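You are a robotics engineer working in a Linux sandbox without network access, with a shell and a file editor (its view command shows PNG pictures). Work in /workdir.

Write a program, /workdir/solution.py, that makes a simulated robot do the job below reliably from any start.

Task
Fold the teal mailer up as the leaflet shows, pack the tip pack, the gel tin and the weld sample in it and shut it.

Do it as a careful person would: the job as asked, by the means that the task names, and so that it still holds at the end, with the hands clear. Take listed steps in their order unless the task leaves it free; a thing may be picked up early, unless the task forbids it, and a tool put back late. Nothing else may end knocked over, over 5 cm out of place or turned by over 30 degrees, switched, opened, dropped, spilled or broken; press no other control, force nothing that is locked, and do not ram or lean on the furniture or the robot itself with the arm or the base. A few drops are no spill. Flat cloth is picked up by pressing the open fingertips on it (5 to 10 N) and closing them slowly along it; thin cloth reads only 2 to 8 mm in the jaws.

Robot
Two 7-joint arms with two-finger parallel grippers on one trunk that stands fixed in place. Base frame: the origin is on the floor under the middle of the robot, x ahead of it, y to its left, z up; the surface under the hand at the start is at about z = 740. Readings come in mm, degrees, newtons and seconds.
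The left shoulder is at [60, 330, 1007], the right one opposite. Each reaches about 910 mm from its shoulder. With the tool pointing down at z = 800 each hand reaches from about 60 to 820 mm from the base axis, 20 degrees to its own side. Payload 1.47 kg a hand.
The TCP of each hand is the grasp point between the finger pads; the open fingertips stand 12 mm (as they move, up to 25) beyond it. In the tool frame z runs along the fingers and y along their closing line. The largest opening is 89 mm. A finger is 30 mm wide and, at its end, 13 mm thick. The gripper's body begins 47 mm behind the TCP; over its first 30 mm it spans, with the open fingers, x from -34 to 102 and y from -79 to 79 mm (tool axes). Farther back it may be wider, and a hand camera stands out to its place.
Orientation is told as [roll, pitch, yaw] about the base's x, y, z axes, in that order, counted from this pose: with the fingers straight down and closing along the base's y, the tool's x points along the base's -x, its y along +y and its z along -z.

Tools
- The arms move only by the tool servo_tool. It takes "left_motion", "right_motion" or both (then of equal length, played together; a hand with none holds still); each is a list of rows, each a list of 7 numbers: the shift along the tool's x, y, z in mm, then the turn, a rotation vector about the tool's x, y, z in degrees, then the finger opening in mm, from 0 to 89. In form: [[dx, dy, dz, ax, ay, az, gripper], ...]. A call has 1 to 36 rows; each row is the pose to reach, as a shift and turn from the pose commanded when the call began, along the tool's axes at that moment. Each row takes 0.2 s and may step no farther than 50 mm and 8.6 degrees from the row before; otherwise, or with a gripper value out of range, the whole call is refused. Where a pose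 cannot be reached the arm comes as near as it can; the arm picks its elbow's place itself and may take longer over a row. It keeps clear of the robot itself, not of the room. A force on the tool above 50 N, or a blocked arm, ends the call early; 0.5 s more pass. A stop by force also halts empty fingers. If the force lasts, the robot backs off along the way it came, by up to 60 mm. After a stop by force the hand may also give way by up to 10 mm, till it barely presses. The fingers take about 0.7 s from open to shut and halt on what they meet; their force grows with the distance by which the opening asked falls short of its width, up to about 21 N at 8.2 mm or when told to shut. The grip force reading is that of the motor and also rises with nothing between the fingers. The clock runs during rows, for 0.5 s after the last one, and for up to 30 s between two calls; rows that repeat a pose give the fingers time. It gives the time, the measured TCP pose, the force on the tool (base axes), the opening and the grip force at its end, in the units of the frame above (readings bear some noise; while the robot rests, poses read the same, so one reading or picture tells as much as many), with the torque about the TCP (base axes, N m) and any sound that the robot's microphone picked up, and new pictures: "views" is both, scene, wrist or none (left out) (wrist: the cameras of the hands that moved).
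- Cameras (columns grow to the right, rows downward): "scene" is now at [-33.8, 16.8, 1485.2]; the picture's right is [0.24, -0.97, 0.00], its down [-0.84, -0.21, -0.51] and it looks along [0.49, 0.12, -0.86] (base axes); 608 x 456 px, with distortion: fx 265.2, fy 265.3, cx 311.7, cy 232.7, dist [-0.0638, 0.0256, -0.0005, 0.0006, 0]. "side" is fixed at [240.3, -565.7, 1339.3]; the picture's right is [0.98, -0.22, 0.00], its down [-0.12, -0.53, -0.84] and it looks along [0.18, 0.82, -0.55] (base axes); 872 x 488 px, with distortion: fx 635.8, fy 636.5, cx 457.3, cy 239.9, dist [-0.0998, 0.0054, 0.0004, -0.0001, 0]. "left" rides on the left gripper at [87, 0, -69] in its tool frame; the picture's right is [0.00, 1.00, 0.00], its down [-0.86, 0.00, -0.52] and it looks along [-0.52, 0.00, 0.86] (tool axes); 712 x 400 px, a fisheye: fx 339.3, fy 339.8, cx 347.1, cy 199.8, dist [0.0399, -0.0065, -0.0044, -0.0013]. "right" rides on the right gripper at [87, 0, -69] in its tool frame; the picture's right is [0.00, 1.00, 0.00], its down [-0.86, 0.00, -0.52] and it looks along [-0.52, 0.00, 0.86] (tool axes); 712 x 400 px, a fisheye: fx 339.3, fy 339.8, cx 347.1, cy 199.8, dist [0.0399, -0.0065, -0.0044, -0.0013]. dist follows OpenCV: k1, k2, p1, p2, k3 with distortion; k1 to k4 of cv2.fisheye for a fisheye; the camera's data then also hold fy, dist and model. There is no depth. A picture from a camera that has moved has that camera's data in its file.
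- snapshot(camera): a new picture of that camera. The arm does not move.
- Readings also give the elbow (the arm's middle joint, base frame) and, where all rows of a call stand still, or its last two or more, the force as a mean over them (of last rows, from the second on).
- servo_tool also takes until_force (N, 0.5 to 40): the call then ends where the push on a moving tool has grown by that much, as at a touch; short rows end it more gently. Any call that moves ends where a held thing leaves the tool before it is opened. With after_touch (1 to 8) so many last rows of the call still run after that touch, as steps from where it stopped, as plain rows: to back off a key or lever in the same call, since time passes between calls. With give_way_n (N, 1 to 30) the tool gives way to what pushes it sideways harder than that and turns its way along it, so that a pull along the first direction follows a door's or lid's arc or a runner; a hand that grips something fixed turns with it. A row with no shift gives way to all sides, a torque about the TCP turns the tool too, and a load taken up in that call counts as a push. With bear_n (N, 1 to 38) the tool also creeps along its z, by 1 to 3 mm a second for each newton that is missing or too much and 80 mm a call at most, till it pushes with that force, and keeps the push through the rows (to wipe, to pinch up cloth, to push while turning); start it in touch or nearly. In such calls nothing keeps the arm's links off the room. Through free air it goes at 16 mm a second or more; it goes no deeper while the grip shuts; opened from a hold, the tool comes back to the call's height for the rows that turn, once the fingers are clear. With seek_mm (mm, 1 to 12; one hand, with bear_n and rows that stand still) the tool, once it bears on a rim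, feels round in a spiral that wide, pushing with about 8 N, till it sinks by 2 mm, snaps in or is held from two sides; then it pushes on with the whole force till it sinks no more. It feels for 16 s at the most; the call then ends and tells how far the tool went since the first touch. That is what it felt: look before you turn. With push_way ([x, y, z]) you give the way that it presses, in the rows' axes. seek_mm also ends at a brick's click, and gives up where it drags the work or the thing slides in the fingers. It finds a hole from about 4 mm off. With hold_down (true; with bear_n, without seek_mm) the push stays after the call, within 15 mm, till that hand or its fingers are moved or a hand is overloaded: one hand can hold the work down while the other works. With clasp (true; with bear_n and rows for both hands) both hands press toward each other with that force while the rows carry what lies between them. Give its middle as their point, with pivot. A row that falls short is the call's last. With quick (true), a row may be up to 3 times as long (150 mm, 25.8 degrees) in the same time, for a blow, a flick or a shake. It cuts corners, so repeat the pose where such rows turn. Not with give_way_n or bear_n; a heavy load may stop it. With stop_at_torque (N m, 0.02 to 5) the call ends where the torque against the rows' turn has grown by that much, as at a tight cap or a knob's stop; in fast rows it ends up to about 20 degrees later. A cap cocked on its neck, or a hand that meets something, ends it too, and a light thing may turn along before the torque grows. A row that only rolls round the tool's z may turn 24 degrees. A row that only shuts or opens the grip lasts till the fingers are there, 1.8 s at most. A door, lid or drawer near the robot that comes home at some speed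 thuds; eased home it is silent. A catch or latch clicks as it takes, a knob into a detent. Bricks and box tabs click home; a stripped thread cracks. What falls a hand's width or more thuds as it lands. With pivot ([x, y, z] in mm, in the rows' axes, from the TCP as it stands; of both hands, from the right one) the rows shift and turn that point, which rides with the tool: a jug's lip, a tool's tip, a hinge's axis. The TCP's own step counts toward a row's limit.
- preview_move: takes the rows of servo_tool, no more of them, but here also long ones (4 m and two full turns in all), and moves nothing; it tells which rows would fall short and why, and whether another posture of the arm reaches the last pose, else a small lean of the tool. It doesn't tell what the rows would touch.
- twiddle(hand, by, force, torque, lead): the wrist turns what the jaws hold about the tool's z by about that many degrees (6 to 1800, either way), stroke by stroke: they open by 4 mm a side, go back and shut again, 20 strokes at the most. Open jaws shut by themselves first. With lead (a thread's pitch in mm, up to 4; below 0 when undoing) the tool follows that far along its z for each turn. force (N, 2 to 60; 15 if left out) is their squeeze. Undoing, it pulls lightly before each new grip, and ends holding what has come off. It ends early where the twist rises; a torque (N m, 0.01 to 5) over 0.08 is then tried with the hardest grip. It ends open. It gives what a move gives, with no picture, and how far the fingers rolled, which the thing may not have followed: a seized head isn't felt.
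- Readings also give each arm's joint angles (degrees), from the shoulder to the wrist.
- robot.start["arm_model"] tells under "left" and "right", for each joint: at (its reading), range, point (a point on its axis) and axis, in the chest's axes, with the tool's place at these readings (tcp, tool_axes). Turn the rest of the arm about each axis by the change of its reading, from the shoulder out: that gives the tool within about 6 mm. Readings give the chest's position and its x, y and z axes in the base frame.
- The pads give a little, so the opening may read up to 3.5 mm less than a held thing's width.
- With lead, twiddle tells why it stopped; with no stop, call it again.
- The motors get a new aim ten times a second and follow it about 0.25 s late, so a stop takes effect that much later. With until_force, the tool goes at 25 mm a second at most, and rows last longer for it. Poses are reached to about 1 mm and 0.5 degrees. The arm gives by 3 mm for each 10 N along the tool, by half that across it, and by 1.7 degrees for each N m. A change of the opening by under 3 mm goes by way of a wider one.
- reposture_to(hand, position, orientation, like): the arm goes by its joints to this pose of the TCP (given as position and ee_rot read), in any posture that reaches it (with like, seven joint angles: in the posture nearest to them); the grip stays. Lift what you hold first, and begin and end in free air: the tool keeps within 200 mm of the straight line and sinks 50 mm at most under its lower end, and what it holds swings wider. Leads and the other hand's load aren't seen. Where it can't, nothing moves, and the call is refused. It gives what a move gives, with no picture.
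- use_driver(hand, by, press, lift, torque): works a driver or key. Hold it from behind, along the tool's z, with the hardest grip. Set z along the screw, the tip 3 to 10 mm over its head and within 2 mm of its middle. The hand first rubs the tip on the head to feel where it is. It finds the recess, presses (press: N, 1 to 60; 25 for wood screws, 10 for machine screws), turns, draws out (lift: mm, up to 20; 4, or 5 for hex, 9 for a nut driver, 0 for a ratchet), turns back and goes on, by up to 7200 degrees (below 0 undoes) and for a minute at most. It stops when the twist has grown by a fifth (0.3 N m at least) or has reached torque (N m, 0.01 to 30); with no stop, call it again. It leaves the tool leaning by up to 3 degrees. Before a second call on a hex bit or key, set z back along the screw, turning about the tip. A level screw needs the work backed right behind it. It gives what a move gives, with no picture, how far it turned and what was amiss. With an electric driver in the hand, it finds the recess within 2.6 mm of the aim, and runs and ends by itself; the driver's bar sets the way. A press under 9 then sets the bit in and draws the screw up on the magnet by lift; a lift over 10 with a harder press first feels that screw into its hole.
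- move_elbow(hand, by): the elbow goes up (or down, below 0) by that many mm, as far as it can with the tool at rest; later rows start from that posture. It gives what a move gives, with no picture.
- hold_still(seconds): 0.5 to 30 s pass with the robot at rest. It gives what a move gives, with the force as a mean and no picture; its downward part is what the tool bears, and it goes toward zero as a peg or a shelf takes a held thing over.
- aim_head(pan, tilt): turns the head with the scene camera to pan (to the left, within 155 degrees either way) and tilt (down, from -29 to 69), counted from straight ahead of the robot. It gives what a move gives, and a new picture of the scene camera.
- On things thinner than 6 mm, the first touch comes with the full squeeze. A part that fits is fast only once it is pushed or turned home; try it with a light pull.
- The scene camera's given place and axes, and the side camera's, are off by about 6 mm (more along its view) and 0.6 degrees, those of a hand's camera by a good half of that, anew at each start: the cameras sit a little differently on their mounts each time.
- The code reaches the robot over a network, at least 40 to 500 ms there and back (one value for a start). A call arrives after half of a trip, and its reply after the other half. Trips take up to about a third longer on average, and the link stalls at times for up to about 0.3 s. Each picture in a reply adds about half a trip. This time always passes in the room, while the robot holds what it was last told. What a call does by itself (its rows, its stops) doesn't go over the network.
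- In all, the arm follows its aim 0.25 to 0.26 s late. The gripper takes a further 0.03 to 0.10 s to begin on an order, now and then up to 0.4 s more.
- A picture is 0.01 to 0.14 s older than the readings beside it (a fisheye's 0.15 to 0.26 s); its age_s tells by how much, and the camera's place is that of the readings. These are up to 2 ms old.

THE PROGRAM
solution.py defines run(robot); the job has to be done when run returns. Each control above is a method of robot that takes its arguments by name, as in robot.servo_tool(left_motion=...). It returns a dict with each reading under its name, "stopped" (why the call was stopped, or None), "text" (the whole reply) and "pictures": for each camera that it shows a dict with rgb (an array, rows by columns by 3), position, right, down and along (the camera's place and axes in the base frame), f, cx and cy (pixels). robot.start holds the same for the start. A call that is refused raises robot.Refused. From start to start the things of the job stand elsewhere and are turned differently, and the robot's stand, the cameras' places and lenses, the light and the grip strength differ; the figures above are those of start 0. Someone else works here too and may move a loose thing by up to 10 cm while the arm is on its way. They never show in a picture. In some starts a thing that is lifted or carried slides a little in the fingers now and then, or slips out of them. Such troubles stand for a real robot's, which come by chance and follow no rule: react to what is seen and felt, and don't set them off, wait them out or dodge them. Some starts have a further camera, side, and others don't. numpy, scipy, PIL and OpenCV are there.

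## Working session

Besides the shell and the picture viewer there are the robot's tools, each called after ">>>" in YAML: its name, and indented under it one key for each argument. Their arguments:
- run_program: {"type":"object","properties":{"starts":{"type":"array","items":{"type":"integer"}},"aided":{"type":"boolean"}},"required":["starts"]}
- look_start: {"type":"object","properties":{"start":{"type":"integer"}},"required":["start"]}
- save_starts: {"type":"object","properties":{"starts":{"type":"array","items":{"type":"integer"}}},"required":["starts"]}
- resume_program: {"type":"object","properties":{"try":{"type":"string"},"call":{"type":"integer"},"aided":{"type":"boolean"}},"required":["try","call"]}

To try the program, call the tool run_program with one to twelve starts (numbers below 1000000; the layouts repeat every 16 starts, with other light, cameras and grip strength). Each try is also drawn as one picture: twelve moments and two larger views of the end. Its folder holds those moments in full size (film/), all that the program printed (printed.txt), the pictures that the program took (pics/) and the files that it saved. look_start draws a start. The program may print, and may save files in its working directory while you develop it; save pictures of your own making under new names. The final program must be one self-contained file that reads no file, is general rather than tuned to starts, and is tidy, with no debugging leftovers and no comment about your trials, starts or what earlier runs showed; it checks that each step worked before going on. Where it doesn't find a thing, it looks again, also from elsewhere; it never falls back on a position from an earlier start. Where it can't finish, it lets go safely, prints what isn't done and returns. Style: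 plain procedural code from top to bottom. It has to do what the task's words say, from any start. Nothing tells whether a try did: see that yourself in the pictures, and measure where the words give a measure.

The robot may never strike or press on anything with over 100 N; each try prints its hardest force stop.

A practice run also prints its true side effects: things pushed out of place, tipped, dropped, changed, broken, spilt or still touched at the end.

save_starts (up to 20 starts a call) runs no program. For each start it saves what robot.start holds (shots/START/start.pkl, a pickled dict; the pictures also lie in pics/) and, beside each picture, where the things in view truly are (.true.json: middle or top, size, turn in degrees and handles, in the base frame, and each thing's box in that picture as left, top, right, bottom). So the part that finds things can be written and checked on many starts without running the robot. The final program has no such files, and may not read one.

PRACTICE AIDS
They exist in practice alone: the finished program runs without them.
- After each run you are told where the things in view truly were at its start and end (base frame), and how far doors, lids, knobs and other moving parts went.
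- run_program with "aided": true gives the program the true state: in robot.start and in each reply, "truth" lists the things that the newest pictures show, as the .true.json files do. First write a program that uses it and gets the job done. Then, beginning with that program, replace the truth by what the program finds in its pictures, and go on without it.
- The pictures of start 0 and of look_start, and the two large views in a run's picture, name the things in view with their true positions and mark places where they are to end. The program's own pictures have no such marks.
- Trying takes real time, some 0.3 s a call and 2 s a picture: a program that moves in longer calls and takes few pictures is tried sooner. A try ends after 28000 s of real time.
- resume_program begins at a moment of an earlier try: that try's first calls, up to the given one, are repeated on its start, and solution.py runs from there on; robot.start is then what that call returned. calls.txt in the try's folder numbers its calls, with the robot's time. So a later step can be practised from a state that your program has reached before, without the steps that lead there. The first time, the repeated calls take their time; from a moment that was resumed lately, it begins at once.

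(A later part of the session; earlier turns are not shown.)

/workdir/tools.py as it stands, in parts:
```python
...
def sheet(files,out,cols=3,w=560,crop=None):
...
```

```bash
cd /workdir && cat dev/lib.py && echo ------- && cat dev/s1.py && echo ---- && cat dev/m.py && cat mk.sh rs lg && ls runs/025_start0 runs/025_start0/pics
```

```text
import numpy as np, cv2, pickle, time, re
from scipy.spatial.transform import Rotation as Rot
np.set_printoptions(precision=1, suppress=True, linewidth=200)
R0 = np.diag([-1., 1., -1.])
HANDS = ('left', 'right')
S = {}
def rot_of(rpy): return Rot.from_euler('xyz', rpy, degrees=True).as_matrix() @ R0
def rpy_of(R): return Rot.from_matrix(R @ R0).as_euler('xyz', degrees=True)
def turn(axis, deg):
    a = np.array(axis, float); return Rot.from_rotvec(a / np.linalg.norm(a) * np.radians(deg)).as_matrix()
def meas(h): r = S['r']; return np.array(r[h + '_position']), rot_of(r[h + '_ee_rot'])
LOG = open('log.txt', 'w', buffering=1)
def print(*a): LOG.write(' '.join(str(x) for x in a) + '\n')
class Abort(Exception): pass
def run(robot):
    init(robot)
    try: main(robot)
    except Abort:
        print('ABORT'); st('', 'left'); st('', 'right'); angles('abort', ('side', 'scene'))
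def init(robot):
    S['robot'] = robot; S['start'] = robot.start; S['r'] = robot.start; S['n'] = 0; S['truth'] = {}
    for h in HANDS:
        S[h] = meas(h) + (min(89., robot.start[h + '_grip_width']),)
    note(robot.start)
def note(r):
    if 'left_position' in r: S['r'] = r
    for t in r.get('truth', []) or []: S['truth'][t['name']] = t
    return r
def rows_between(a, b, n):
    rv = Rot.from_matrix(a[1].T @ b[1]).as_rotvec()
    return [(a[0] + (b[0] - a[0]) * k / n, a[1] @ Rot.from_rotvec(rv * k / n).as_matrix(), a[2] + (b[2] - a[2]) * k / n) for k in range(1, n + 1)]
def move(left=None, right=None, step=40., astep=8., **kw):
    ways = {h: (w if isinstance(w, list) else [w]) for h, w in zip(HANDS, (left, right)) if w is not None}
    m = max(len(w) for w in ways.values())
    last = {h: S[h] for h in ways}; rows = {h: [] for h in ways}
    for i in range(m):
        nxt = {}
        for h, w in ways.items():
            q = w[min(i, len(w) - 1)]
            nxt[h] = (np.array(q[0], float) if q[0] is not None else last[h][0], q[1] if q[1] is not None else last[h][1], q[2] if q[2] is not None else last[h][2])
        n = max(max(np.linalg.norm(nxt[h][0] - last[h][0]) / step, np.degrees(Rot.from_matrix(last[h][1].T @ nxt[h][1]).magnitude()) / astep) for h in ways)
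        n = max(1, int(np.ceil(n - 1e-6)))
        for h in ways: rows[h] += rows_between(last[h], nxt[h], n)
        last = nxt
    total = len(next(iter(rows.values())))
    for s in range(0, total, 36):
        args = {}
        for h in ways:
            p, R, _ = S[h]
            args[h + '_motion'] = [[*(R.T @ (q[0] - p)).tolist(), *Rot.from_matrix(R.T @ q[1]).as_rotvec(degrees=True).tolist(), float(np.clip(q[2], 0, 89))] for q in rows[h][s:s + 36]]
        r = note(S['robot'].servo_tool(**args, **kw)); S['n'] += 1
        for h in ways:
            S[h] = rows[h][s:s + 36][-1]
            p, R = meas(h)
            err = np.linalg.norm(p - S[h][0]); aerr = np.degrees(Rot.from_matrix(R.T @ S[h][1]).magnitude())
            if r['stopped'] or 'out of reach' in r['text'] or 'bear_n' in kw:
                if 'out of reach' in r['text'] or 'passed its limit' in r['text'] or not ('until_force' in kw or 'bear_n' in kw):
                    print('  !!', h, 'err', round(err, 1), round(aerr, 1), r['stopped'][:60] if r['stopped'] else extra(r)[:300])
                    if S.get('strict', True) and 'held thing' not in r['text']: raise Abort()
                S[h] = (p, R, S[h][2])
        if r['stopped'] and 'held thing' in r['stopped'] and not S.get('watch'):
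            k = s + int(re.search(r'row (\d+)', r['stopped']).group(1)) - 1
            return move(**{h: rows[h][min(k, total - 1):] for h in ways}, step=45, astep=8.4, **kw)
        if r['stopped']:
            if 'as much as was asked' not in r['stopped']: print('  stop:', r['stopped'][:120])
            break
    return r
def extra(r):
    skip = ('clock', 'left_', 'right_', 'chest', 'head')
    return ' | '.join(l for l in r['text'].split('\n') if not l.startswith(skip))
def repose(h, p, R, like=None):
    kw = {} if like is None else {'like': list(like)}
    r = note(S['robot'].reposture_to(hand=h, position=[float(x) for x in p], orientation=rpy_of(R).tolist(), **kw))
    S[h] = meas(h) + (S[h][2],)
    return r
def snap(cam, name=None):
    r = note(S['robot'].snapshot(camera=cam)); pic = r['pictures'][cam]
    if name: pickle.dump(pic, open(name + '.pkl', 'wb'))
    return pic
def show(tag, h):
    r = S['r']; print(tag, h, 'p', np.array(r[h + '_position']), 'rot', r[h + '_ee_rot'], 'F', r[h + '_contact_force'], 'g', r[h + '_grip_width'], 'q', np.round(r[h + '_joint angles']).astype(int), extra(r))
def angles(tag='', cams=('side',)):
    S['truth'] = {}
    for c in cams: snap(c)
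    T = S['truth']
    print(tag, {n[12:]: round(t['now']) for n, t in T.items() if 'now' in t and abs(t['now']) > 0.6}, [T['teal mailer'][k] for k in ('centre', 'yaw', 'tilt')] if 'teal mailer' in T else '')
def frame():
    t = S['truth']['teal mailer']
    S['O'] = np.array([t['centre'][0], t['centre'][1], 740.]); S['M'] = turn([0, 0, 1], t['yaw'])
def W(u, v, z): return S['O'] + S['M'] @ np.array([u, v, z], float)
def tipoff(g): return float(np.sqrt(55 ** 2 - (g / 2 - 8.1) ** 2) - 29.7)
def tool(z, x):
    """orientation from finger direction and camera side, in the mailer frame"""
    z = np.array(z, float); z /= np.linalg.norm(z); x = np.array(x, float); x -= z * (x @ z); x /= np.linalg.norm(x)
    return S['M'] @ np.column_stack([x, np.cross(z, x), z])
def at(p, R, g=0., off=(0, 0, 0)):
    """pose that puts the point off (tool axes, from the middle of the fingertips) at p (mailer frame)"""
    return (W(*p) - R @ (np.array(off, float) + [0, 0, tipoff(g)]), R, g)
def shift(h, d): return (S[h][0] + S['M'] @ np.array(d, float), S[h][1], S[h][2])
def where(h, off=(0, 0, 0)):
    p, R = meas(h); return S['M'].T @ (p + R @ (np.array(off, float) + [0, 0, tipoff(S[h][2])]) - S['O'])
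def force(h): return S['M'].T @ np.array(S['r'][h + '_contact_force'])
def st(tag, h, off=(0,0,0)): print(tag, h, 'tip', where(h, off), 'F', force(h), 'q', np.round(S['r'][h + '_joint angles']).astype(int), 'sw%d' % swivel(h, fk(h, S['r'][h + '_joint angles'])[2]), (S['r']['stopped'] or '')[:18], S['r'].get('sound', ''))
def settle(h, goal=None, tol=0.5, n=3):
    goal = goal or S[h]
    for _ in range(n):
        e = goal[0] - meas(h)[0]
        if np.linalg.norm(e) < tol: break
        move(**{h: (S[h][0] + e, S[h][1], S[h][2])})
def press(h, f, way=(0, 0, -1), n=3, **kw):
    return move(**{h: [S[h]] * n}, bear_n=f, push_way=list(S[h][1].T @ S['M'] @ np.array(way, float)), **kw)
def mean_force(h, s=1.5):
    r = note(S['robot'].hold_still(seconds=s)); return np.round(force(h), 2).tolist()

def yaw_now(): return np.degrees(np.arctan2(S['M'][1, 0], S['M'][0, 0]))
def drag(h, goal, yaw, x=(0, -1, 0), uv=(0, 25), f=12, tol=6):
    for it in range(8):
        d = np.array([*goal, 740.]) - S['O']; da = (yaw - yaw_now() + 180) % 360 - 180
        print('drag err', d, round(da, 1))
        if np.linalg.norm(d) < tol and abs(da) < 7: break
        R = tool([0, 0, -1], x)
        move(**{h: at((*uv, 10), R, 89)})
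        move(**{h: at((*uv, -5), R, 89)}, until_force=4, step=3); press(h, f)
        c = W(*uv, 0); c1 = np.array([*goal, 740.]) + turn([0, 0, 1], yaw) @ [*uv, 0]
        d = (c1 - c) * 1.4; d *= min(1, 70 / np.linalg.norm(d))
        move(**{h: (S[h][0] + d, turn([0, 0, 1], np.clip(da * 1.4, -30, 30)) @ R, 89)}, step=6, astep=3, bear_n=f); st('dragged', h)
        move(**{h: shift(h, (0, 0, 30))})
        snap(h); frame()
    move(**{h: shift(h, (0, 0, 60))})

UP = np.array([0, 0, 1.])
def across(n, phi, cam):
    """fingers closing along n, leaning by phi so that the finger on the n side rises"""
    a = np.radians(phi); n = np.array(n, float)
    return tool(n * np.sin(a) - UP * np.cos(a), cam), n * np.cos(a) + UP * np.sin(a), n * np.sin(a) - UP * np.cos(a)
def pinch_pose(h0, n, L, phi, cam, sink, slack, d=4.):
    R, y, z = across(n, phi, cam); n = np.array(n, float); h0 = np.array(h0, float)
    piv = h0 - n * (d + 9) + UP * 3.2
    b = piv + z * 0.8 - (h0 + UP * 0.5)
    s = -b @ y + np.sqrt((b @ y) ** 2 - b @ b + L * L); g = s - 9
    p, R, _ = at(piv + z * 0.8 + y * (9 + g / 2) - UP * sink, R, g + max(slack, 0))
    return p, R, g + slack
def G(h): return S['r'][h + '_grip_width'], S['r'][h + '_grip_force'], S['r'][h + '_ft_torque']

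def ang():
    T = {t['name']: t for t in S['r'].get('truth', []) or []}
    return ({n[12:]: round(t['now']) for n, t in T.items() if 'now' in t and abs(t['now']) > 0.6}, [T['teal mailer'][k] for k in ('centre', 'yaw', 'tilt')] if 'teal mailer' in T else '')

SHOULDER = {'left': np.array([60., 330.]), 'right': np.array([60., -330.])}
def wrap(a): return (a + 180) % 360 - 180
def swing(z):
    k = np.cross(-UP, z); s = np.linalg.norm(k)
    return np.eye(3) if s < 1e-9 else Rot.from_rotvec(k / s * np.arctan2(s, -z[2])).as_matrix()
def heading(h, p, R):
    """azimuth of the camera side, unwrapped so that it never points at the arm's own shoulder"""
    x = swing(R[:, 2]).T @ R[:, 0]; w = (p - 247 * R[:, 2])[:2] - SHOULDER[h]
    az = np.degrees(np.arctan2(w[1], w[0])); return az + wrap(np.degrees(np.arctan2(x[1], x[0])) - az)
def path(h, a, b):
    ya, yb = heading(h, *a[:2]), heading(h, *b[:2]); out = []
    n = int(abs(yb - ya) // 45) + 1
    for t in np.arange(1, n + 1) / n:
        z = a[1][:, 2] * (1 - t) + b[1][:, 2] * t; z /= np.linalg.norm(z)
        out.append((a[0] * (1 - t) + b[0] * t, swing(z) @ turn(UP, ya + (yb - ya) * t + 180) @ R0, a[2] * (1 - t) + b[2] * t))
    return out
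def travel(h, goal, over=None, **kw):
    """up to the height over, across, and down to the goal"""
    a = S[h]; goal = (np.array(goal[0], float), goal[1], goal[2])
    if over is None: return move(**{h: path(h, a, goal)}, **kw)
    hi = lambda q: (np.array([q[0][0], q[0][1], max(q[0][2], 740 + over)]), q[1], q[2])
    return move(**{h: [hi(a)] + path(h, hi(a), hi(goal)) + [goal]}, **kw)
def lift(h, d): return move(**{h: (S[h][0] + UP * d, None, None)})
def log(tag, h): st(tag, h); print('    ', G(h), ang())
def PP(h0, n, phi, cam, b, g, sink):
    R, y, z = across(n, phi, cam); n = np.array(n, float)
    piv = np.array(h0, float) - n * b + UP * 3.2
    return at(piv + z * 0.8 + y * (9 + g / 2) - UP * sink, R, g)
def pinch(h, h0, n, cam, L, top=40, sink=11, b=31):
    Q = lambda phi, g, s, sq=0: (PP(h0, n, phi, cam, b, g, s)[0] + off, across(n, phi, cam)[0], g - sq)
    off = np.zeros(3)
    travel(h, Q(-2, 89, -60)); move(**{h: Q(-2, 89, -5)}); settle(h)
    off = S[h][0] - PP(h0, n, -2, cam, b, 89, -5)[0]
    move(**{h: Q(-2, 89, sink)}, step=2); log('down', h)
    e = PP(h0, n, -2, cam, b, 89, 0)[0] - meas(h)[0]; print('lat', e); e[2] = 0; off = off + e
    g0 = L + b - 9
    move(**{h: [Q(-2, g, sink) for g in (86, 83)] + [Q(-2, g0, sink, s) for s in (0, 3, 6, 9, 12, 12)]}); log('sq', h)
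    def gap(phi):
        a = np.radians(phi); return b * np.cos(a) + np.sqrt(L * L - (b * np.sin(a) + 2.) ** 2) - 9
    move(**{h: [Q(phi, gap(phi), sink, 12) for phi in np.arange(1, top + 1, 3.)]}); log('roll', h)
    snap(h)
    p, R, g = meas(h) + (S[h][2],)
    move(**{h: [(p + UP * 3, R, g + 12), (p + UP * 12, R, 89), (p + UP * 12, R, 89), (p + UP * 80, R, 89)]})
    angles('free', (h,)); frame()

def bear(h, f, tol=2., n=5):
    """lower or raise the hand till it presses down with f"""
    k = 3.5
    for _ in range(n):
        f0 = force(h)[2]
        if abs(f - f0) < tol: break
        d = np.clip((f - f0) / k, -5, 4); lift(h, -d)
        if f0 > 2 and force(h)[2] > 2 and abs(d) > .8: k = np.clip((force(h)[2] - f0) / d, 1.2, 6)
    return k
def pinch(h, h0, n, cam, L, top=40, N=20, b=31, feed=6, sq=10):
    off = np.zeros(3)
    Q = lambda phi, g, s, sq=0: (PP(h0, n, phi, cam, b, g, s)[0] + off, across(n, phi, cam)[0], g - sq)
    g0 = L + b - 9; b += 4
    travel(h, Q(-2, 89, -60)); move(**{h: Q(-2, 89, -5)}); settle(h)
    off = S[h][0] - PP(h0, n, -2, cam, b, 89, -5)[0]
    move(**{h: Q(-2, 89, 2)}, step=2); log('down', h); b -= 4
    move(**{h: Q(-2, g0, 2)}); log('meet', h)
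    k = bear(h, N); log('press %.1f' % k, h)
    off = off + S[h][0] - Q(-2, g0, 0)[0]
    move(**{h: [Q(-2, g0, 0, sq)] * 3}); log('sq', h)
    def gap(phi):
        a = np.radians(phi); return b * np.cos(a) + np.sqrt(L * L - (b * np.sin(a) + 2.) ** 2) - 9
    S['watch'] = True
    move(**{h: [Q(phi, gap(phi), 0, sq + feed * phi / top) for phi in np.arange(1, top + 1, 3.)]}); log('roll', h)
    S['watch'] = False
    snap(h)
    p, R, g = meas(h) + (S[h][2],)
    move(**{h: [(p + UP * 3, R, g + 12), (p + UP * 12, R, 89), (p + UP * 12, R, 89), (p + UP * 80, R, 89)]})
    angles('free', (h,)); frame()

def leaning(lean, cam):
    """tool whose wrist is displaced by lean = (deg toward u, deg toward v)"""
    return tool([-np.tan(np.radians(lean[0])), -np.tan(np.radians(lean[1])), -1], cam)
def lowest(R, g):
    return min((R @ [x, y, 0])[2] for x in (-13, 13) for y in (-g / 2 - 6, g / 2 + 6))
def hold(h, uv, R, g=0., f=20., z=2.7, over=None):
    c = np.array([*uv, z - lowest(R, g)])
    travel(h, at(c + [0, 0, 40], R, g), over); move(**{h: at(c + [0, 0, 4], R, g)}, step=15); move(**{h: at(c - [0, 0, 2], R, g)}, step=3)
    bear(h, f, 3); log('hold', h)
def park(h, over=None):
    travel(h, ([380, 330 if h == 'left' else -200, 1100], rot_of([0, 0, 90 if h == 'left' else -90]), S[h][2]), over)

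from scipy.optimize import least_squares
def rodrigues(a, t):
    K = np.array([[0, -a[2], a[1]], [a[2], 0, -a[0]], [-a[1], a[0], 0]]); return np.eye(3) + np.sin(t) * K + (1 - np.cos(t)) * K @ K
def fk(h, q):
    st = S['start']; m = st['arm_model'][h]; R = np.array(st['chest axes'], float).T; t = np.array(st['chest position'], float); pts = []
    for i in range(7):
        a = np.array(m['axis'][i]); c = np.array(m['point'][i]); pts.append(R @ c + t)
        Q = rodrigues(a / np.linalg.norm(a), np.radians(q[i] - m['at'][i])); t = t + R @ (c - Q @ c); R = R @ Q
    return R @ m['tcp'] + t, R @ np.array(m['tool_axes']).T, np.array(pts)
def swivel(h, pts):
    d = pts[5] - pts[0]; d /= np.linalg.norm(d); side = np.cross(UP, d); side /= np.linalg.norm(side); e = pts[3] - pts[0]
    return np.degrees(np.arctan2(e @ side, e @ np.cross(d, side))) * (1 if h == 'left' else -1)
def ik(h, p, R, out=15., seed=None):
    s = 1 if h == 'right' else -1
    w = (p - 247 * R[:, 2])[:2] - SHOULDER[h]; az = np.degrees(np.arctan2(w[1], w[0]))
    lim = np.array(S['start']['arm_model'][h]['range'])
    q0 = np.array([s * az, 15, 0, 120, 0, 45, s * (az - heading(h, p, R))]) if seed is None else np.array(seed, float)
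    def res(q):
        a, Q, pts = fk(h, q)
        return np.r_[a - p, 3 * Rot.from_matrix(R.T @ Q).as_rotvec(degrees=True), .1 * (swivel(h, pts) - out)]
    r = least_squares(res, np.clip(q0, lim[:, 0] + 3, lim[:, 1] - 3), bounds=(lim[:, 0] + 2, lim[:, 1] - 2), max_nfev=40)
    return r.x, np.linalg.norm(r.fun[:6])
def posture(h, goal=None, out=15.):
    p, R, g = goal or S[h]; q, err = ik(h, p, R, out)
    r = note(S['robot'].reposture_to(hand=h, position=[float(x) for x in p], orientation=rpy_of(R).tolist(), like=q.tolist()))
    S[h] = meas(h) + (S[h][2],); print('posture', h, q, round(err, 1), np.round(r[h + '_joint angles']))

def checkpoint(name):
    pickle.dump({k: v for k, v in S.items() if k not in ('robot', 'start', 'r')} | {'start': {k: v for k, v in S['start'].items() if k != 'pictures'}, 'clock': S['r']['clock']}, open('cp_%s.pkl' % name, 'wb'))
    print('== checkpoint', name, S['r']['clock'])
def stages(robot, *fns):
    skip = False
    if 'RESUME' in globals():
        import base64; S.update(pickle.loads(base64.b64decode(RESUME[1]))); skip = True
    for f in fns:
        if not skip:
            f(robot); note(robot.hold_still(seconds=.5)); checkpoint(f.__name__)
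        elif f.__name__ == RESUME[0]: skip = False
-------
FRONT = np.array([0, -1., 0])
def pad(R, g, n):
    """tool offset of the pad edge of the finger on the n side"""
    return np.array([0, np.sign(R[:, 1] @ S['M'] @ np.array(n, float)) * g / 2, 0])
def polar(h0, n, th, r):
    a = np.radians(th); return np.array(h0, float) + r * (np.cos(a) * np.array(n, float) + np.sin(a) * UP)
def edge_lift(h, h0, n, L, cam, top, F=7., g=50, over=150):
    n = np.array(n, float); R = across(n, -6, cam)[0]; A = pad(R, g, n); e = polar(h0, n, 0, L + 5)
    travel(h, at(e + UP * 50, R, g, A), over); move(**{h: at(e + UP * 4, R, g, A)}, step=20); settle(h)
    move(**{h: shift(h, (0, 0, -4))}, step=2); bear(h, 3, 1.2); st('table', h, A)
    for i in range(10):
        f = force(h) @ n
        if f > F: break
        move(**{h: shift(h, -n * (8 if i == 0 else np.clip((F + 1.5 - f) / 1.5, 2, 4)))}, step=2); st('in', h, A)
    c = S['M'].T @ (S[h][0] + R @ (A + [0, 0, tipoff(g)]) - S['O']); r = (c - h0) @ n; c0 = c - n * r
    move(**{h: [at(polar(c0, n, th, r), R, g, A) for th in np.arange(2, top + 1, 2.)]}); st('arc', h, A); print(ang())
    move(**{h: shift(h, n * 30 + UP * 10)}); log('free', h)
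def first(robot):
    frame(); S['u0'] = u0 = 45
    travel('right', ([400, -200, 1000], rot_of([0, 0, -90]), 50))
    Rh = leaning((-30, 15), (0, 1, 0))
    travel('left', at((u0, 80, 150), Rh, 0)); posture('left', out=35)
    hold('left', (u0, 80), Rh)
    edge_lift('right', np.array([u0, 51.5, 0]), FRONT, 161, (-1, 0, 0), 50)
    S['O'] = S['O'] + S['M'] @ [0, 1.5, 0]
def second(robot):
    h = 'right'; g = 89; u0 = S['u0']; R = across(FRONT, 0, (-1, 0, 0))[0]; A = pad(R, g, FRONT); h0 = (u0, 51.5, 0)
    move(right=[at((u0, -120, 120), R, g, A), at((u0, -120, 18), R, g, A)])
    move(right=[at(polar(h0, FRONT, th, 158) - UP * 22, R, g, A) for th in np.arange(15, 55, 3.)]); log('arc', h)
    c = polar(h0, FRONT, 48, 103)
    move(right=[at(c + [0, -1, 12], R, 60), at(c + [0, 0, 6], R, 20)] + [at(c + [0, 0, 6], R, 0)] * 3, step=8); log('grasp', h)
    lift('left', 120); move(left=shift('left', (-200, 0, 100))); log('let', h)
def carry(robot):
    h = 'right'; u0 = S['u0']
    move(right=at((u0, -51.5, 5), S[h][1], 0), step=10); lift(h, 35)
    S['O'] = np.array([360, 240, 740.]); S['M'] = turn(UP, -90); R = across(FRONT, 0, (-1, 0, 0))[0]
    move(right=at((u0, -51.5, 40), R, 0), step=15, astep=4); log('carried', h)
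    move(right=at((u0, -51.5, 5), R, 0), step=10); log('down', h); snap('right'); frame()
def sweep(h0, n, th, L, d):
    """where the pad's lower edge is when it has pushed the panel to th"""
    if th < 90: return polar(h0, n, th, L) + np.array(n) * 1.4 - UP * (L - d) * np.sin(np.radians(th))
    return polar(h0, n, th, d) + polar((0, 0, 0), n, th - 90, 1.4)
def watch(robot, tag, n=1, dt=1):
    for i in range(n): note(robot.hold_still(seconds=dt)); print(tag, S['r']['clock'], ang())
def front(robot):
    h = 'right'; u0 = S['u0']; R = S[h][1]; g = 60; A = pad(R, g, FRONT); h0 = (u0, -51.5, 1.3)
    hold('left', (-170, 0), leaning((-10, 0), (-1, 0, 0)), 80, 30)
    move(right=[at(sweep(h0, FRONT, 90, 58, 10), R, g, A), at(sweep(h0, FRONT, 90, 58, 42), R, g, A)], step=15)
    for top, wait in ((140, 0), (150, 0), (150, 5), (160, 0)):
        move(right=[at(sweep(h0, FRONT, th, 58, 42), R, g, A) for th in np.arange(90, top + 1, 5.)]); log('pushed', h)
        if wait: watch(robot, 'held', 1, wait)
        move(right=[at(sweep(h0, FRONT, th, 58, 42), R, g, A) for th in np.arange(top, 59, -10.)]); log('free', h)
    lift(h, 100); watch(robot, 'rest', 2, 15); snap('scene')
def back(robot):
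    lift('left', 150); snap('right'); frame()
    hold('right', (170, 0), leaning((15, 0), (0, 1, 0)), 60, 28, over=150)
    h = 'left'; n = -FRONT; R = across(n, 0, (-1, 0, 0))[0]; g = 40; A = pad(R, g, n); h0 = (0, 51.5, 1.3)
    travel(h, at((0, 265, 130), R, g, A), 200); move(left=at((0, 265, 45), R, g, A)); log('behind', h)
    move(left=[at(sweep(h0, n, th, 205, 180) - UP * max(0, 60 - th) / 4, R, g, A) for th in np.arange(20, 91, 4.)]); log('up', h); snap('scene')
    for top, wait in ((150, 0), (160, 0), (160, 10)):
        move(left=[at(sweep(h0, n, th, 205, 180), R, g, A) for th in np.arange(90, top + 1, 5.)]); log('pushed', h)
        if wait: watch(robot, 'held', 1, wait); snap('scene')
        move(left=[at(sweep(h0, n, th, 205, 180), R, g, A) for th in np.arange(top, 59, -10.)]); log('free', h)
    lift(h, 100); watch(robot, 'rest', 4, 30); snap('scene')
----
def main(robot): stages(robot, first, second, carry, front, back)
#!/bin/bash
cd /workdir; cat dev/lib.py "${@/#/dev/}" > solution.py; python3 -m py_compile solution.py
#!/usr/bin/env python3
# rs RUN STAGE : append the checkpoint to solution.py and tell the call to resume from
import sys,glob,pickle,base64,re
d=sorted(glob.glob('/workdir/runs/%03d_*'%int(sys.argv[1])))[0]; raw=open(f'{d}/cp_{sys.argv[2]}.pkl','rb').read(); t=pickle.loads(raw)['clock']
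c=[(abs(float(l.split()[1])-t),int(l.split()[0])) for l in open(d+'/calls.txt') if 'hold_still' in l]
open('/workdir/solution.py','a').write('\nRESUME = (%r, %r)\n'%(sys.argv[2],base64.b64encode(raw).decode()))
print('try',d.split('/')[-1],'call',min(c))
#!/bin/bash
d=$(ls -d /workdir/runs/* | tail -${1:-1}); for x in $d; do echo "== $x"; cut -c1-${W:-260} $x/log.txt; done
runs/025_start0:
calls.txt
cp_back.pkl
cp_carry.pkl
cp_first.pkl
cp_front.pkl
cp_second.pkl
film
film.png
log.txt
pics
printed.txt
solution.py

runs/025_start0/pics:
000_left.json
000_left.png
000_right.json
000_right.png
000_scene.json
000_scene.png
000_side.json
000_side.png
039_right.json
039_right.png
067_scene.json
067_scene.png
071_right.json
071_right.png
086_scene.json
086_scene.png
095_scene.json
095_scene.png
106_scene.json
106_scene.png
```

```bash
cd /workdir && ./lg && cat tools.py && cat runs/025_start0/calls.txt | head -150
```

```text
== /workdir/runs/025_start0
posture left [-72.4  33.7  82.6 122.3  -1.7  59.3  12.1] 0.0 [-72.  32.  81. 122.   1.  60.  10.]
hold left tip [45.3 81.3  6.4] F [-4.8 -6.9 22.3] q [-55  44  60 126 -11  41   9] sw37  
     (0.0, 17.0, [0.03, -0.05, 0.02]) ({}, [[403.0, 233.0, 742.0], -86.0, 0])
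table right tip [  45.  -114.5    1. ] F [0.9 0.3 2.3] q [ 44  36  23 106 -29  41  -9] sw13  
in right tip [  44.6 -107.7    1. ] F [ 0.4 -2.7  1.7] q [ 44  37  23 105 -29  41 -10] sw13  
in right tip [  44.4 -106.8    0.8] F [ 0.3 -6.6  3.2] q [ 43  37  23 104 -28  42 -11] sw13  
in right tip [  44.3 -105.8    0.8] F [ 1.1 -7.2  4.5] q [ 43  37  23 104 -28  42 -11] sw13  
arc right tip [ 44.5 -51.2 119.2] F [ 3.3 -8.8  6.5] q [ 38  31  27  92 -21  58 -22] sw13  
({'back wall': 44, 'front wall': 8, 'right outer wall': 1}, [[421.0, 234.0, 778.0], -86.0, 45])
free right tip [ 45.6 -53.1 129.4] F [-0.4  0.   0.2] q [ 39  27  27  97 -21  57 -19] sw12  
     (50.4, 0.2, [0.01, -0.01, 0.01]) ({'back wall': 11, 'right outer wall': 1}, [[407.0, 233.0, 752.0], -86.0, 12])
== checkpoint first 40.8
arc right tip [ 45.1   2.7 105.1] F [ 0.3 -2.   1. ] q [ 37  39  26  84 -19  61 -27] sw16  
     (88.8, 0.2, [-0.03, 0.01, -0.04]) ({'back wall': 52, 'front wall': 5, 'right outer wall': 2}, [[427.0, 235.0, 783.0], -86.0, 52])
grasp right tip [ 45.6 -14.9  82.5] F [-1.   2.9 -1.5] q [ 37  37  26  89 -19  58 -25] sw15  
     (3.2, 17.8, [0.09, -0.29, 0.08]) ({'back wall': 48, 'front wall': 40, 'lid': 1, 'right outer wall': 1}, [[424.0, 234.0, 781.0], -86.0, 49])
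let right tip [ 45.1 -17.2  82.9] F [0.4 0.3 1.3] q [ 37  37  26  89 -19  58 -25] sw15  
     (3.1, 17.9, [0.02, -0.19, 0.02]) ({'front wall': 42, 'right outer wall': 1, 'back wall': 44}, [[423.0, 235.0, 782.0], -86.0, 47])
== checkpoint second 53.4
carried right tip [ 45.6 -51.4  40.7] F [-0.5  0.3  1.6] q [ 42  35  26 100 -20  49 -13] sw14  
     (3.1, 17.8, [-0.03, -0.11, -0.06]) ({'front wall': 69, 'right outer wall': 1, 'back wall': 21}, [[357.0, 240.0, 760.0], -90.0, 20])
down right tip [ 45.2 -50.9   5.9] F [-0.2 -0.9  2.5] q [ 44  39  24 100 -22  46 -12] sw15  
     (3.1, 17.8, [-0.12, -0.18, -0.03]) ({'front wall': 88, 'right outer wall': 1, 'back wall': 21}, [[361.0, 240.0, 742.0], -90.0, 1])
== checkpoint carry 62.1
hold left tip [-169.7    2.9    1.5] F [ 7.9 -5.2 30. ] q [-128   -6  112  156   31   29   47] sw-5  
     (87.4, 17.1, [0.27, 0.95, 0.32]) ({'left inner wall': 1, 'front wall': 89, 'left outer wall': -1, 'right outer wall': 1, 'back wall': 21}, [[360.0, 240.0, 743.0], -90.0, 0])
pushed right tip [46.5  7.8 28.6] F [ 3.6 -4.1  0. ] q [ 40  42  24  92 -20  51 -18] sw15  
     (60.8, 2.2, [0.01, 0.01, 0.12]) ({'left inner wall': 1, 'left wall top': 2, 'left outer wall': 3, 'front wall': 89, 'back wall': 20}, [[387.0, 245.0, 755.0], -83.0, 6])
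free right tip [ 44.9 -50.8  37.2] F [ 0.1 -0.1  0.4] q [ 43  36  26 100 -20  49 -13] sw14  
     (60.1, 0.0, [0.0, 0.04, 0.01]) ({'front wall': 52, 'back wall': 19}, [[387.0, 244.0, 741.0], -83.0, 0])
pushed right tip [45.1 12.7 24.3] F [ 0.8 -3.6  2. ] q [ 40  42  24  91 -20  51 -19] sw15  
     (61.3, 2.5, [0.02, 0.08, 0.1]) ({'front wall': 90, 'back wall': 19}, [[392.0, 245.0, 741.0], -82.0, 0])
free right tip [ 44.7 -52.4  37.5] F [-0.3 -0.4  0.4] q [ 43  36  26 100 -20  49 -12] sw14  
     (60.0, 0.1, [0.01, 0.04, -0.01]) ({'front wall': 52, 'back wall': 18}, [[392.0, 245.0, 742.0], -82.0, 0])
pushed right tip [45.4 13.1 23.9] F [ 1.4 -2.9  1.8] q [ 40  42  24  91 -20  51 -19] sw15  
     (60.9, 1.6, [0.03, 0.06, 0.09]) ({'front wall': 89, 'back wall': 18}, [[392.0, 245.0, 741.0], -82.0, 0])
held 93.3 ({'front wall': 89, 'back wall': 18}, [[392.0, 245.0, 742.0], -82.0, 0])
free right tip [ 46.  -52.   37.8] F [-0.2 -0.5 -0.2] q [ 43  36  26 100 -20  49 -13] sw14  
     (59.8, 0.1, [0.04, -0.01, -0.01]) ({'front wall': 52, 'back wall': 18}, [[392.0, 245.0, 742.0], -81.0, 0])
pushed right tip [45.1 16.3 17.2] F [ 0.3 -3.3  0.8] q [ 40  43  23  90 -21  50 -19] sw15  
     (60.8, 2.0, [0.02, 0.05, 0.06]) ({'front wall': 89, 'back wall': 18}, [[395.0, 245.0, 742.0], -81.0, 0])
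free right tip [ 45.6 -52.9  37.9] F [-0.2  0.3  0.6] q [ 43  36  26 100 -20  49 -12] sw14  
     (59.8, 0.0, [0.0, -0.01, -0.02]) ({'front wall': 52, 'back wall': 18}, [[395.0, 245.0, 742.0], -81.0, 0])
rest 120.4 ({'front wall': 52, 'back wall': 18}, [[395.0, 245.0, 742.0], -81.0, 0])
rest 136.2 ({'front wall': 52, 'back wall': 18}, [[395.0, 245.0, 742.0], -81.0, 0])
== checkpoint front 138.0
  !! left err 131.1 0.7 stopped in row 2 (left hand): the held thing left the tool; 
hold right tip [169.4   3.   -4. ] F [ 3.1 -1.2  7.4] q [ 29  30  17 120  10  23  25] sw8  
     (63.2, 3.4, [0.01, 0.04, 0.05]) ({}, [[393.0, 260.0, 741.0], -81.0, 0])
behind left tip [  2.7 244.2  43.1] F [-0.3 -0.1 -0.2] q [-144  -39  142   99   29   52   86] sw-22  
     (39.7, 0.1, [0.01, -0.01, 0.01]) ({'lid': -2, 'back wall': 14, 'front wall': 51}, [[393.0, 260.0, 742.0], -81.0, 0])
up left tip [  2.8  39.1 181.6] F [-1.   1.1  0.4] q [-124   20  139  136  -15   60  124] sw14  
     (40.5, 0.8, [-0.03, -0.06, 0.0]) ({'tuck flap': 3, 'lid': 10, 'back wall': 78, 'front wall': 51}, [[385.0, 259.0, 742.0], -79.0, 0])
pushed left tip [   1.7 -124.5   92.4] F [-0.3  1.9  1.5] q [-131   43  154  169  -23   53  143] sw20  
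     (40.5, 0.5, [0.01, -0.1, 0.02]) ({'tuck flap': 3, 'right back ear': -2, 'lid': 17, 'front wall': 51}, [[385.0, 259.0, 742.0], -79.0, 0])
free left tip [  3.2 135.1 156.7] F [-0.6  0.3 -0.8] q [-123   -6  130  120    6   56  103] sw-5  
     (40.0, 0.0, [-0.01, 0.01, 0.0]) ({'tuck flap': 1, 'lid': 3, 'right back ear': -1, 'back wall': 62, 'front wall': 51}, [[385.0, 259.0, 742.0], -79.0, 0])
pushed left tip [   2.1 -137.9   64.2] F [ 0.3 -0.7  2. ] q [-129   41  151  174  -26   47  146] sw20  
     (40.6, 0.3, [-0.02, -0.05, -0.01]) ({'tuck flap': 1, 'right back ear': -4, 'front wall': 51, 'lid': 31}, [[385.0, 259.0, 742.0], -79.0, 0])
free left tip [  1.9 137.2 156.2] F [ 0.2  0.3 -0.3] q [-121   -7  127  120    7   56  102] sw-6  
     (40.1, 0.0, [0.01, 0.02, -0.02]) ({'tuck flap': 1, 'lid': 10, 'right back ear': -1, 'back wall': 57, 'front wall': 51}, [[385.0, 259.0, 741.0], -79.0, 0])
pushed left tip [   0.1 -136.4   64.8] F [0.9 1.3 2.2] q [-129   42  150  173  -27   48  146] sw21  
     (40.3, 0.7, [-0.02, -0.06, 0.01]) ({'tuck flap': 1, 'right back ear': -3, 'front wall': 51, 'lid': 31}, [[385.0, 259.0, 742.0], -79.0, 0])
held 192.4 ({'tuck flap': 1, 'right back ear': -5, 'front wall': 51, 'lid': 31}, [[385.0, 259.0, 742.0], -79.0, 0])
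free left tip [  3.8 136.7 157.1] F [ 0.5  0.3 -0.1] q [-118   -8  124  119    7   57  102] sw-6  
     (39.9, 0.1, [-0.01, 0.04, 0.01]) ({'tuck flap': 1, 'lid': 12, 'right back ear': -1, 'back wall': 56, 'front wall': 51}, [[385.0, 259.0, 741.0], -79.0, 0])
rest 228.3 ({'right back ear': -1, 'tuck flap': 1, 'lid': 12, 'back wall': 62, 'front wall': 51}, [[385.0, 259.0, 741.0], -79.0, 0])
rest 259.2 ({'right back ear': -1, 'tuck flap': 1, 'lid': 12, 'back wall': 62, 'front wall': 51}, [[385.0, 259.0, 741.0], -79.0, 0])
rest 290.0 ({'right back ear': -1, 'tuck flap': 1, 'lid': 12, 'back wall': 62, 'front wall': 51}, [[385.0, 259.0, 741.0], -79.0, 0])
rest 320.8 ({'right back ear': -1, 'tuck flap': 1, 'lid': 12, 'back wall': 62, 'front wall': 51}, [[385.0, 259.0, 741.0], -79.0, 0])
== checkpoint back 322.6
import numpy as np, cv2, json, glob, os, sys
def load(png):
    c=json.load(open(png[:-4]+'.json')); c['rgb']=cv2.imread(png)[:,:,::-1].copy(); return c
def project(c,P):
    P=np.asarray(P,float); d=P-np.array(c['position'])
    x=d@np.array(c['right']); y=d@np.array(c['down']); z=d@np.array(c['along']); k=c['dist']
    if c['model']=='fisheye':
        r=np.hypot(x,y)+1e-9; t=np.arctan2(r,z); td=t*(1+k[0]*t**2+k[1]*t**4+k[2]*t**6+k[3]*t**8)
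        a,b=x/r*td,y/r*td
    else:
        x=x/z;y=y/z;r2=x*x+y*y; s=1+k[0]*r2+k[1]*r2**2+k[4]*r2**3
        a=x*s+2*k[2]*x*y+k[3]*(r2+2*x*x); b=y*s+k[2]*(r2+2*y*y)+2*k[3]*x*y
    return np.stack([c['f']*a+c['cx'],c['fy']*b+c['cy']],-1)
def ortho(c,O,yaw,ur,vr,z,s=2):
    u=np.arange(ur[0],ur[1],1/s); v=np.arange(vr[1],vr[0],-1/s); U,V=np.meshgrid(u,v)
    a=np.radians(yaw); P=np.stack([O[0]+U*np.cos(a)-V*np.sin(a),O[1]+U*np.sin(a)+V*np.cos(a),U*0+z],-1)
    q=project(c,P).astype(np.float32); return cv2.remap(c['rgb'][:,:,::-1],q[...,0],q[...,1],cv2.INTER_CUBIC)
def last(): return sorted(glob.glob('/workdir/runs/*'))[-1]
def sheet(files,out,cols=3,w=560,crop=None):
    ims=[]
    for f in files:
        im=cv2.imread(f)
        if crop and 'side' in f: im=im[crop[1]:crop[3],crop[0]:crop[2]]
        im=cv2.resize(im,(w,int(im.shape[0]*w/im.shape[1])),interpolation=cv2.INTER_CUBIC if w>im.shape[1] else cv2.INTER_AREA)
        cv2.putText(im,os.path.basename(f)[:-4],(5,16),0,.5,(0,255,255),1); ims.append(im)
    h=max(i.shape[0] for i in ims); ims=[cv2.copyMakeBorder(i,0,h-i.shape[0],0,0,0) for i in ims]
    while len(ims)%cols: ims.append(ims[0]*0)
    cv2.imwrite(out,np.vstack([np.hstack(ims[i:i+cols]) for i in range(0,len(ims),cols)]))
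1 3.2 s servo_tool
2 9.0 s servo_tool
3 12.8 s reposture_to
4 14.3 s servo_tool
5 15.8 s servo_tool
6 17.1 s servo_tool
7 18.1 s servo_tool
8 19.1 s servo_tool
9 22.8 s servo_tool
10 24.2 s servo_tool
11 25.2 s servo_tool
12 26.2 s servo_tool
13 27.3 s servo_tool
14 28.5 s servo_tool
15 30.1 s servo_tool
16 31.4 s servo_tool
17 32.4 s servo_tool
18 38.2 s servo_tool
19 39.5 s servo_tool
20 40.8 s hold_still
21 42.4 s servo_tool
22 46.0 s servo_tool
23 48.6 s servo_tool
24 50.0 s servo_tool
25 52.0 s servo_tool
26 53.4 s hold_still
27 56.0 s servo_tool
28 57.0 s servo_tool
29 58.7 s servo_tool
30 60.3 s servo_tool
31 60.6 s snapshot
32 62.1 s hold_still
33 65.4 s servo_tool
34 66.8 s servo_tool
35 68.0 s servo_tool
36 69.1 s servo_tool
37 70.1 s servo_tool
38 71.9 s servo_tool
39 75.0 s servo_tool
40 77.6 s servo_tool
41 81.0 s servo_tool
42 84.0 s servo_tool
43 87.5 s servo_tool
44 93.3 s hold_still
45 96.1 s servo_tool
46 99.9 s servo_tool
47 103.0 s servo_tool
48 104.6 s servo_tool
49 120.4 s hold_still
50 136.2 s hold_still
51 136.6 s snapshot
52 138.0 s hold_still
53 139.3 s servo_tool
54 141.0 s servo_tool
55 141.3 s snapshot
56 145.3 s servo_tool
57 146.8 s servo_tool
58 148.0 s servo_tool
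59 149.0 s servo_tool
60 150.1 s servo_tool
61 151.1 s servo_tool
62 152.8 s servo_tool
63 153.8 s servo_tool
64 156.9 s servo_tool
65 158.4 s servo_tool
66 162.9 s servo_tool
67 163.2 s snapshot
68 166.8 s servo_tool
69 169.9 s servo_tool
70 174.1 s servo_tool
71 177.3 s servo_tool
72 181.5 s servo_tool
73 192.4 s hold_still
74 192.7 s snapshot
75 196.1 s servo_tool
76 197.5 s servo_tool
77 228.3 s hold_still
78 259.2 s hold_still
79 290.0 s hold_still
80 320.8 s hold_still
81 321.1 s snapshot
82 322.6 s hold_still
```

```bash
cd /workdir && python3 -c "
import tools
d='runs/025_start0/pics/'
tools.sheet([d+x for x in ['067_scene.png','086_scene.png','095_scene.png','106_scene.png','071_right.png','039_right.png']],'v.png',3,600)
"; ls runs/025_start0/film; ls start0/pics
```

```text
00_0s.png
01_23s.png
02_38s.png
03_59s.png
04_78s.png
05_100s.png
06_136s.png
07_154s.png
08_174s.png
09_228s.png
10_290s.png
11_323s.png
000_left.json
000_left.png
000_right.json
000_right.png
000_scene.json
000_scene.png
000_side.json
000_side.png
```

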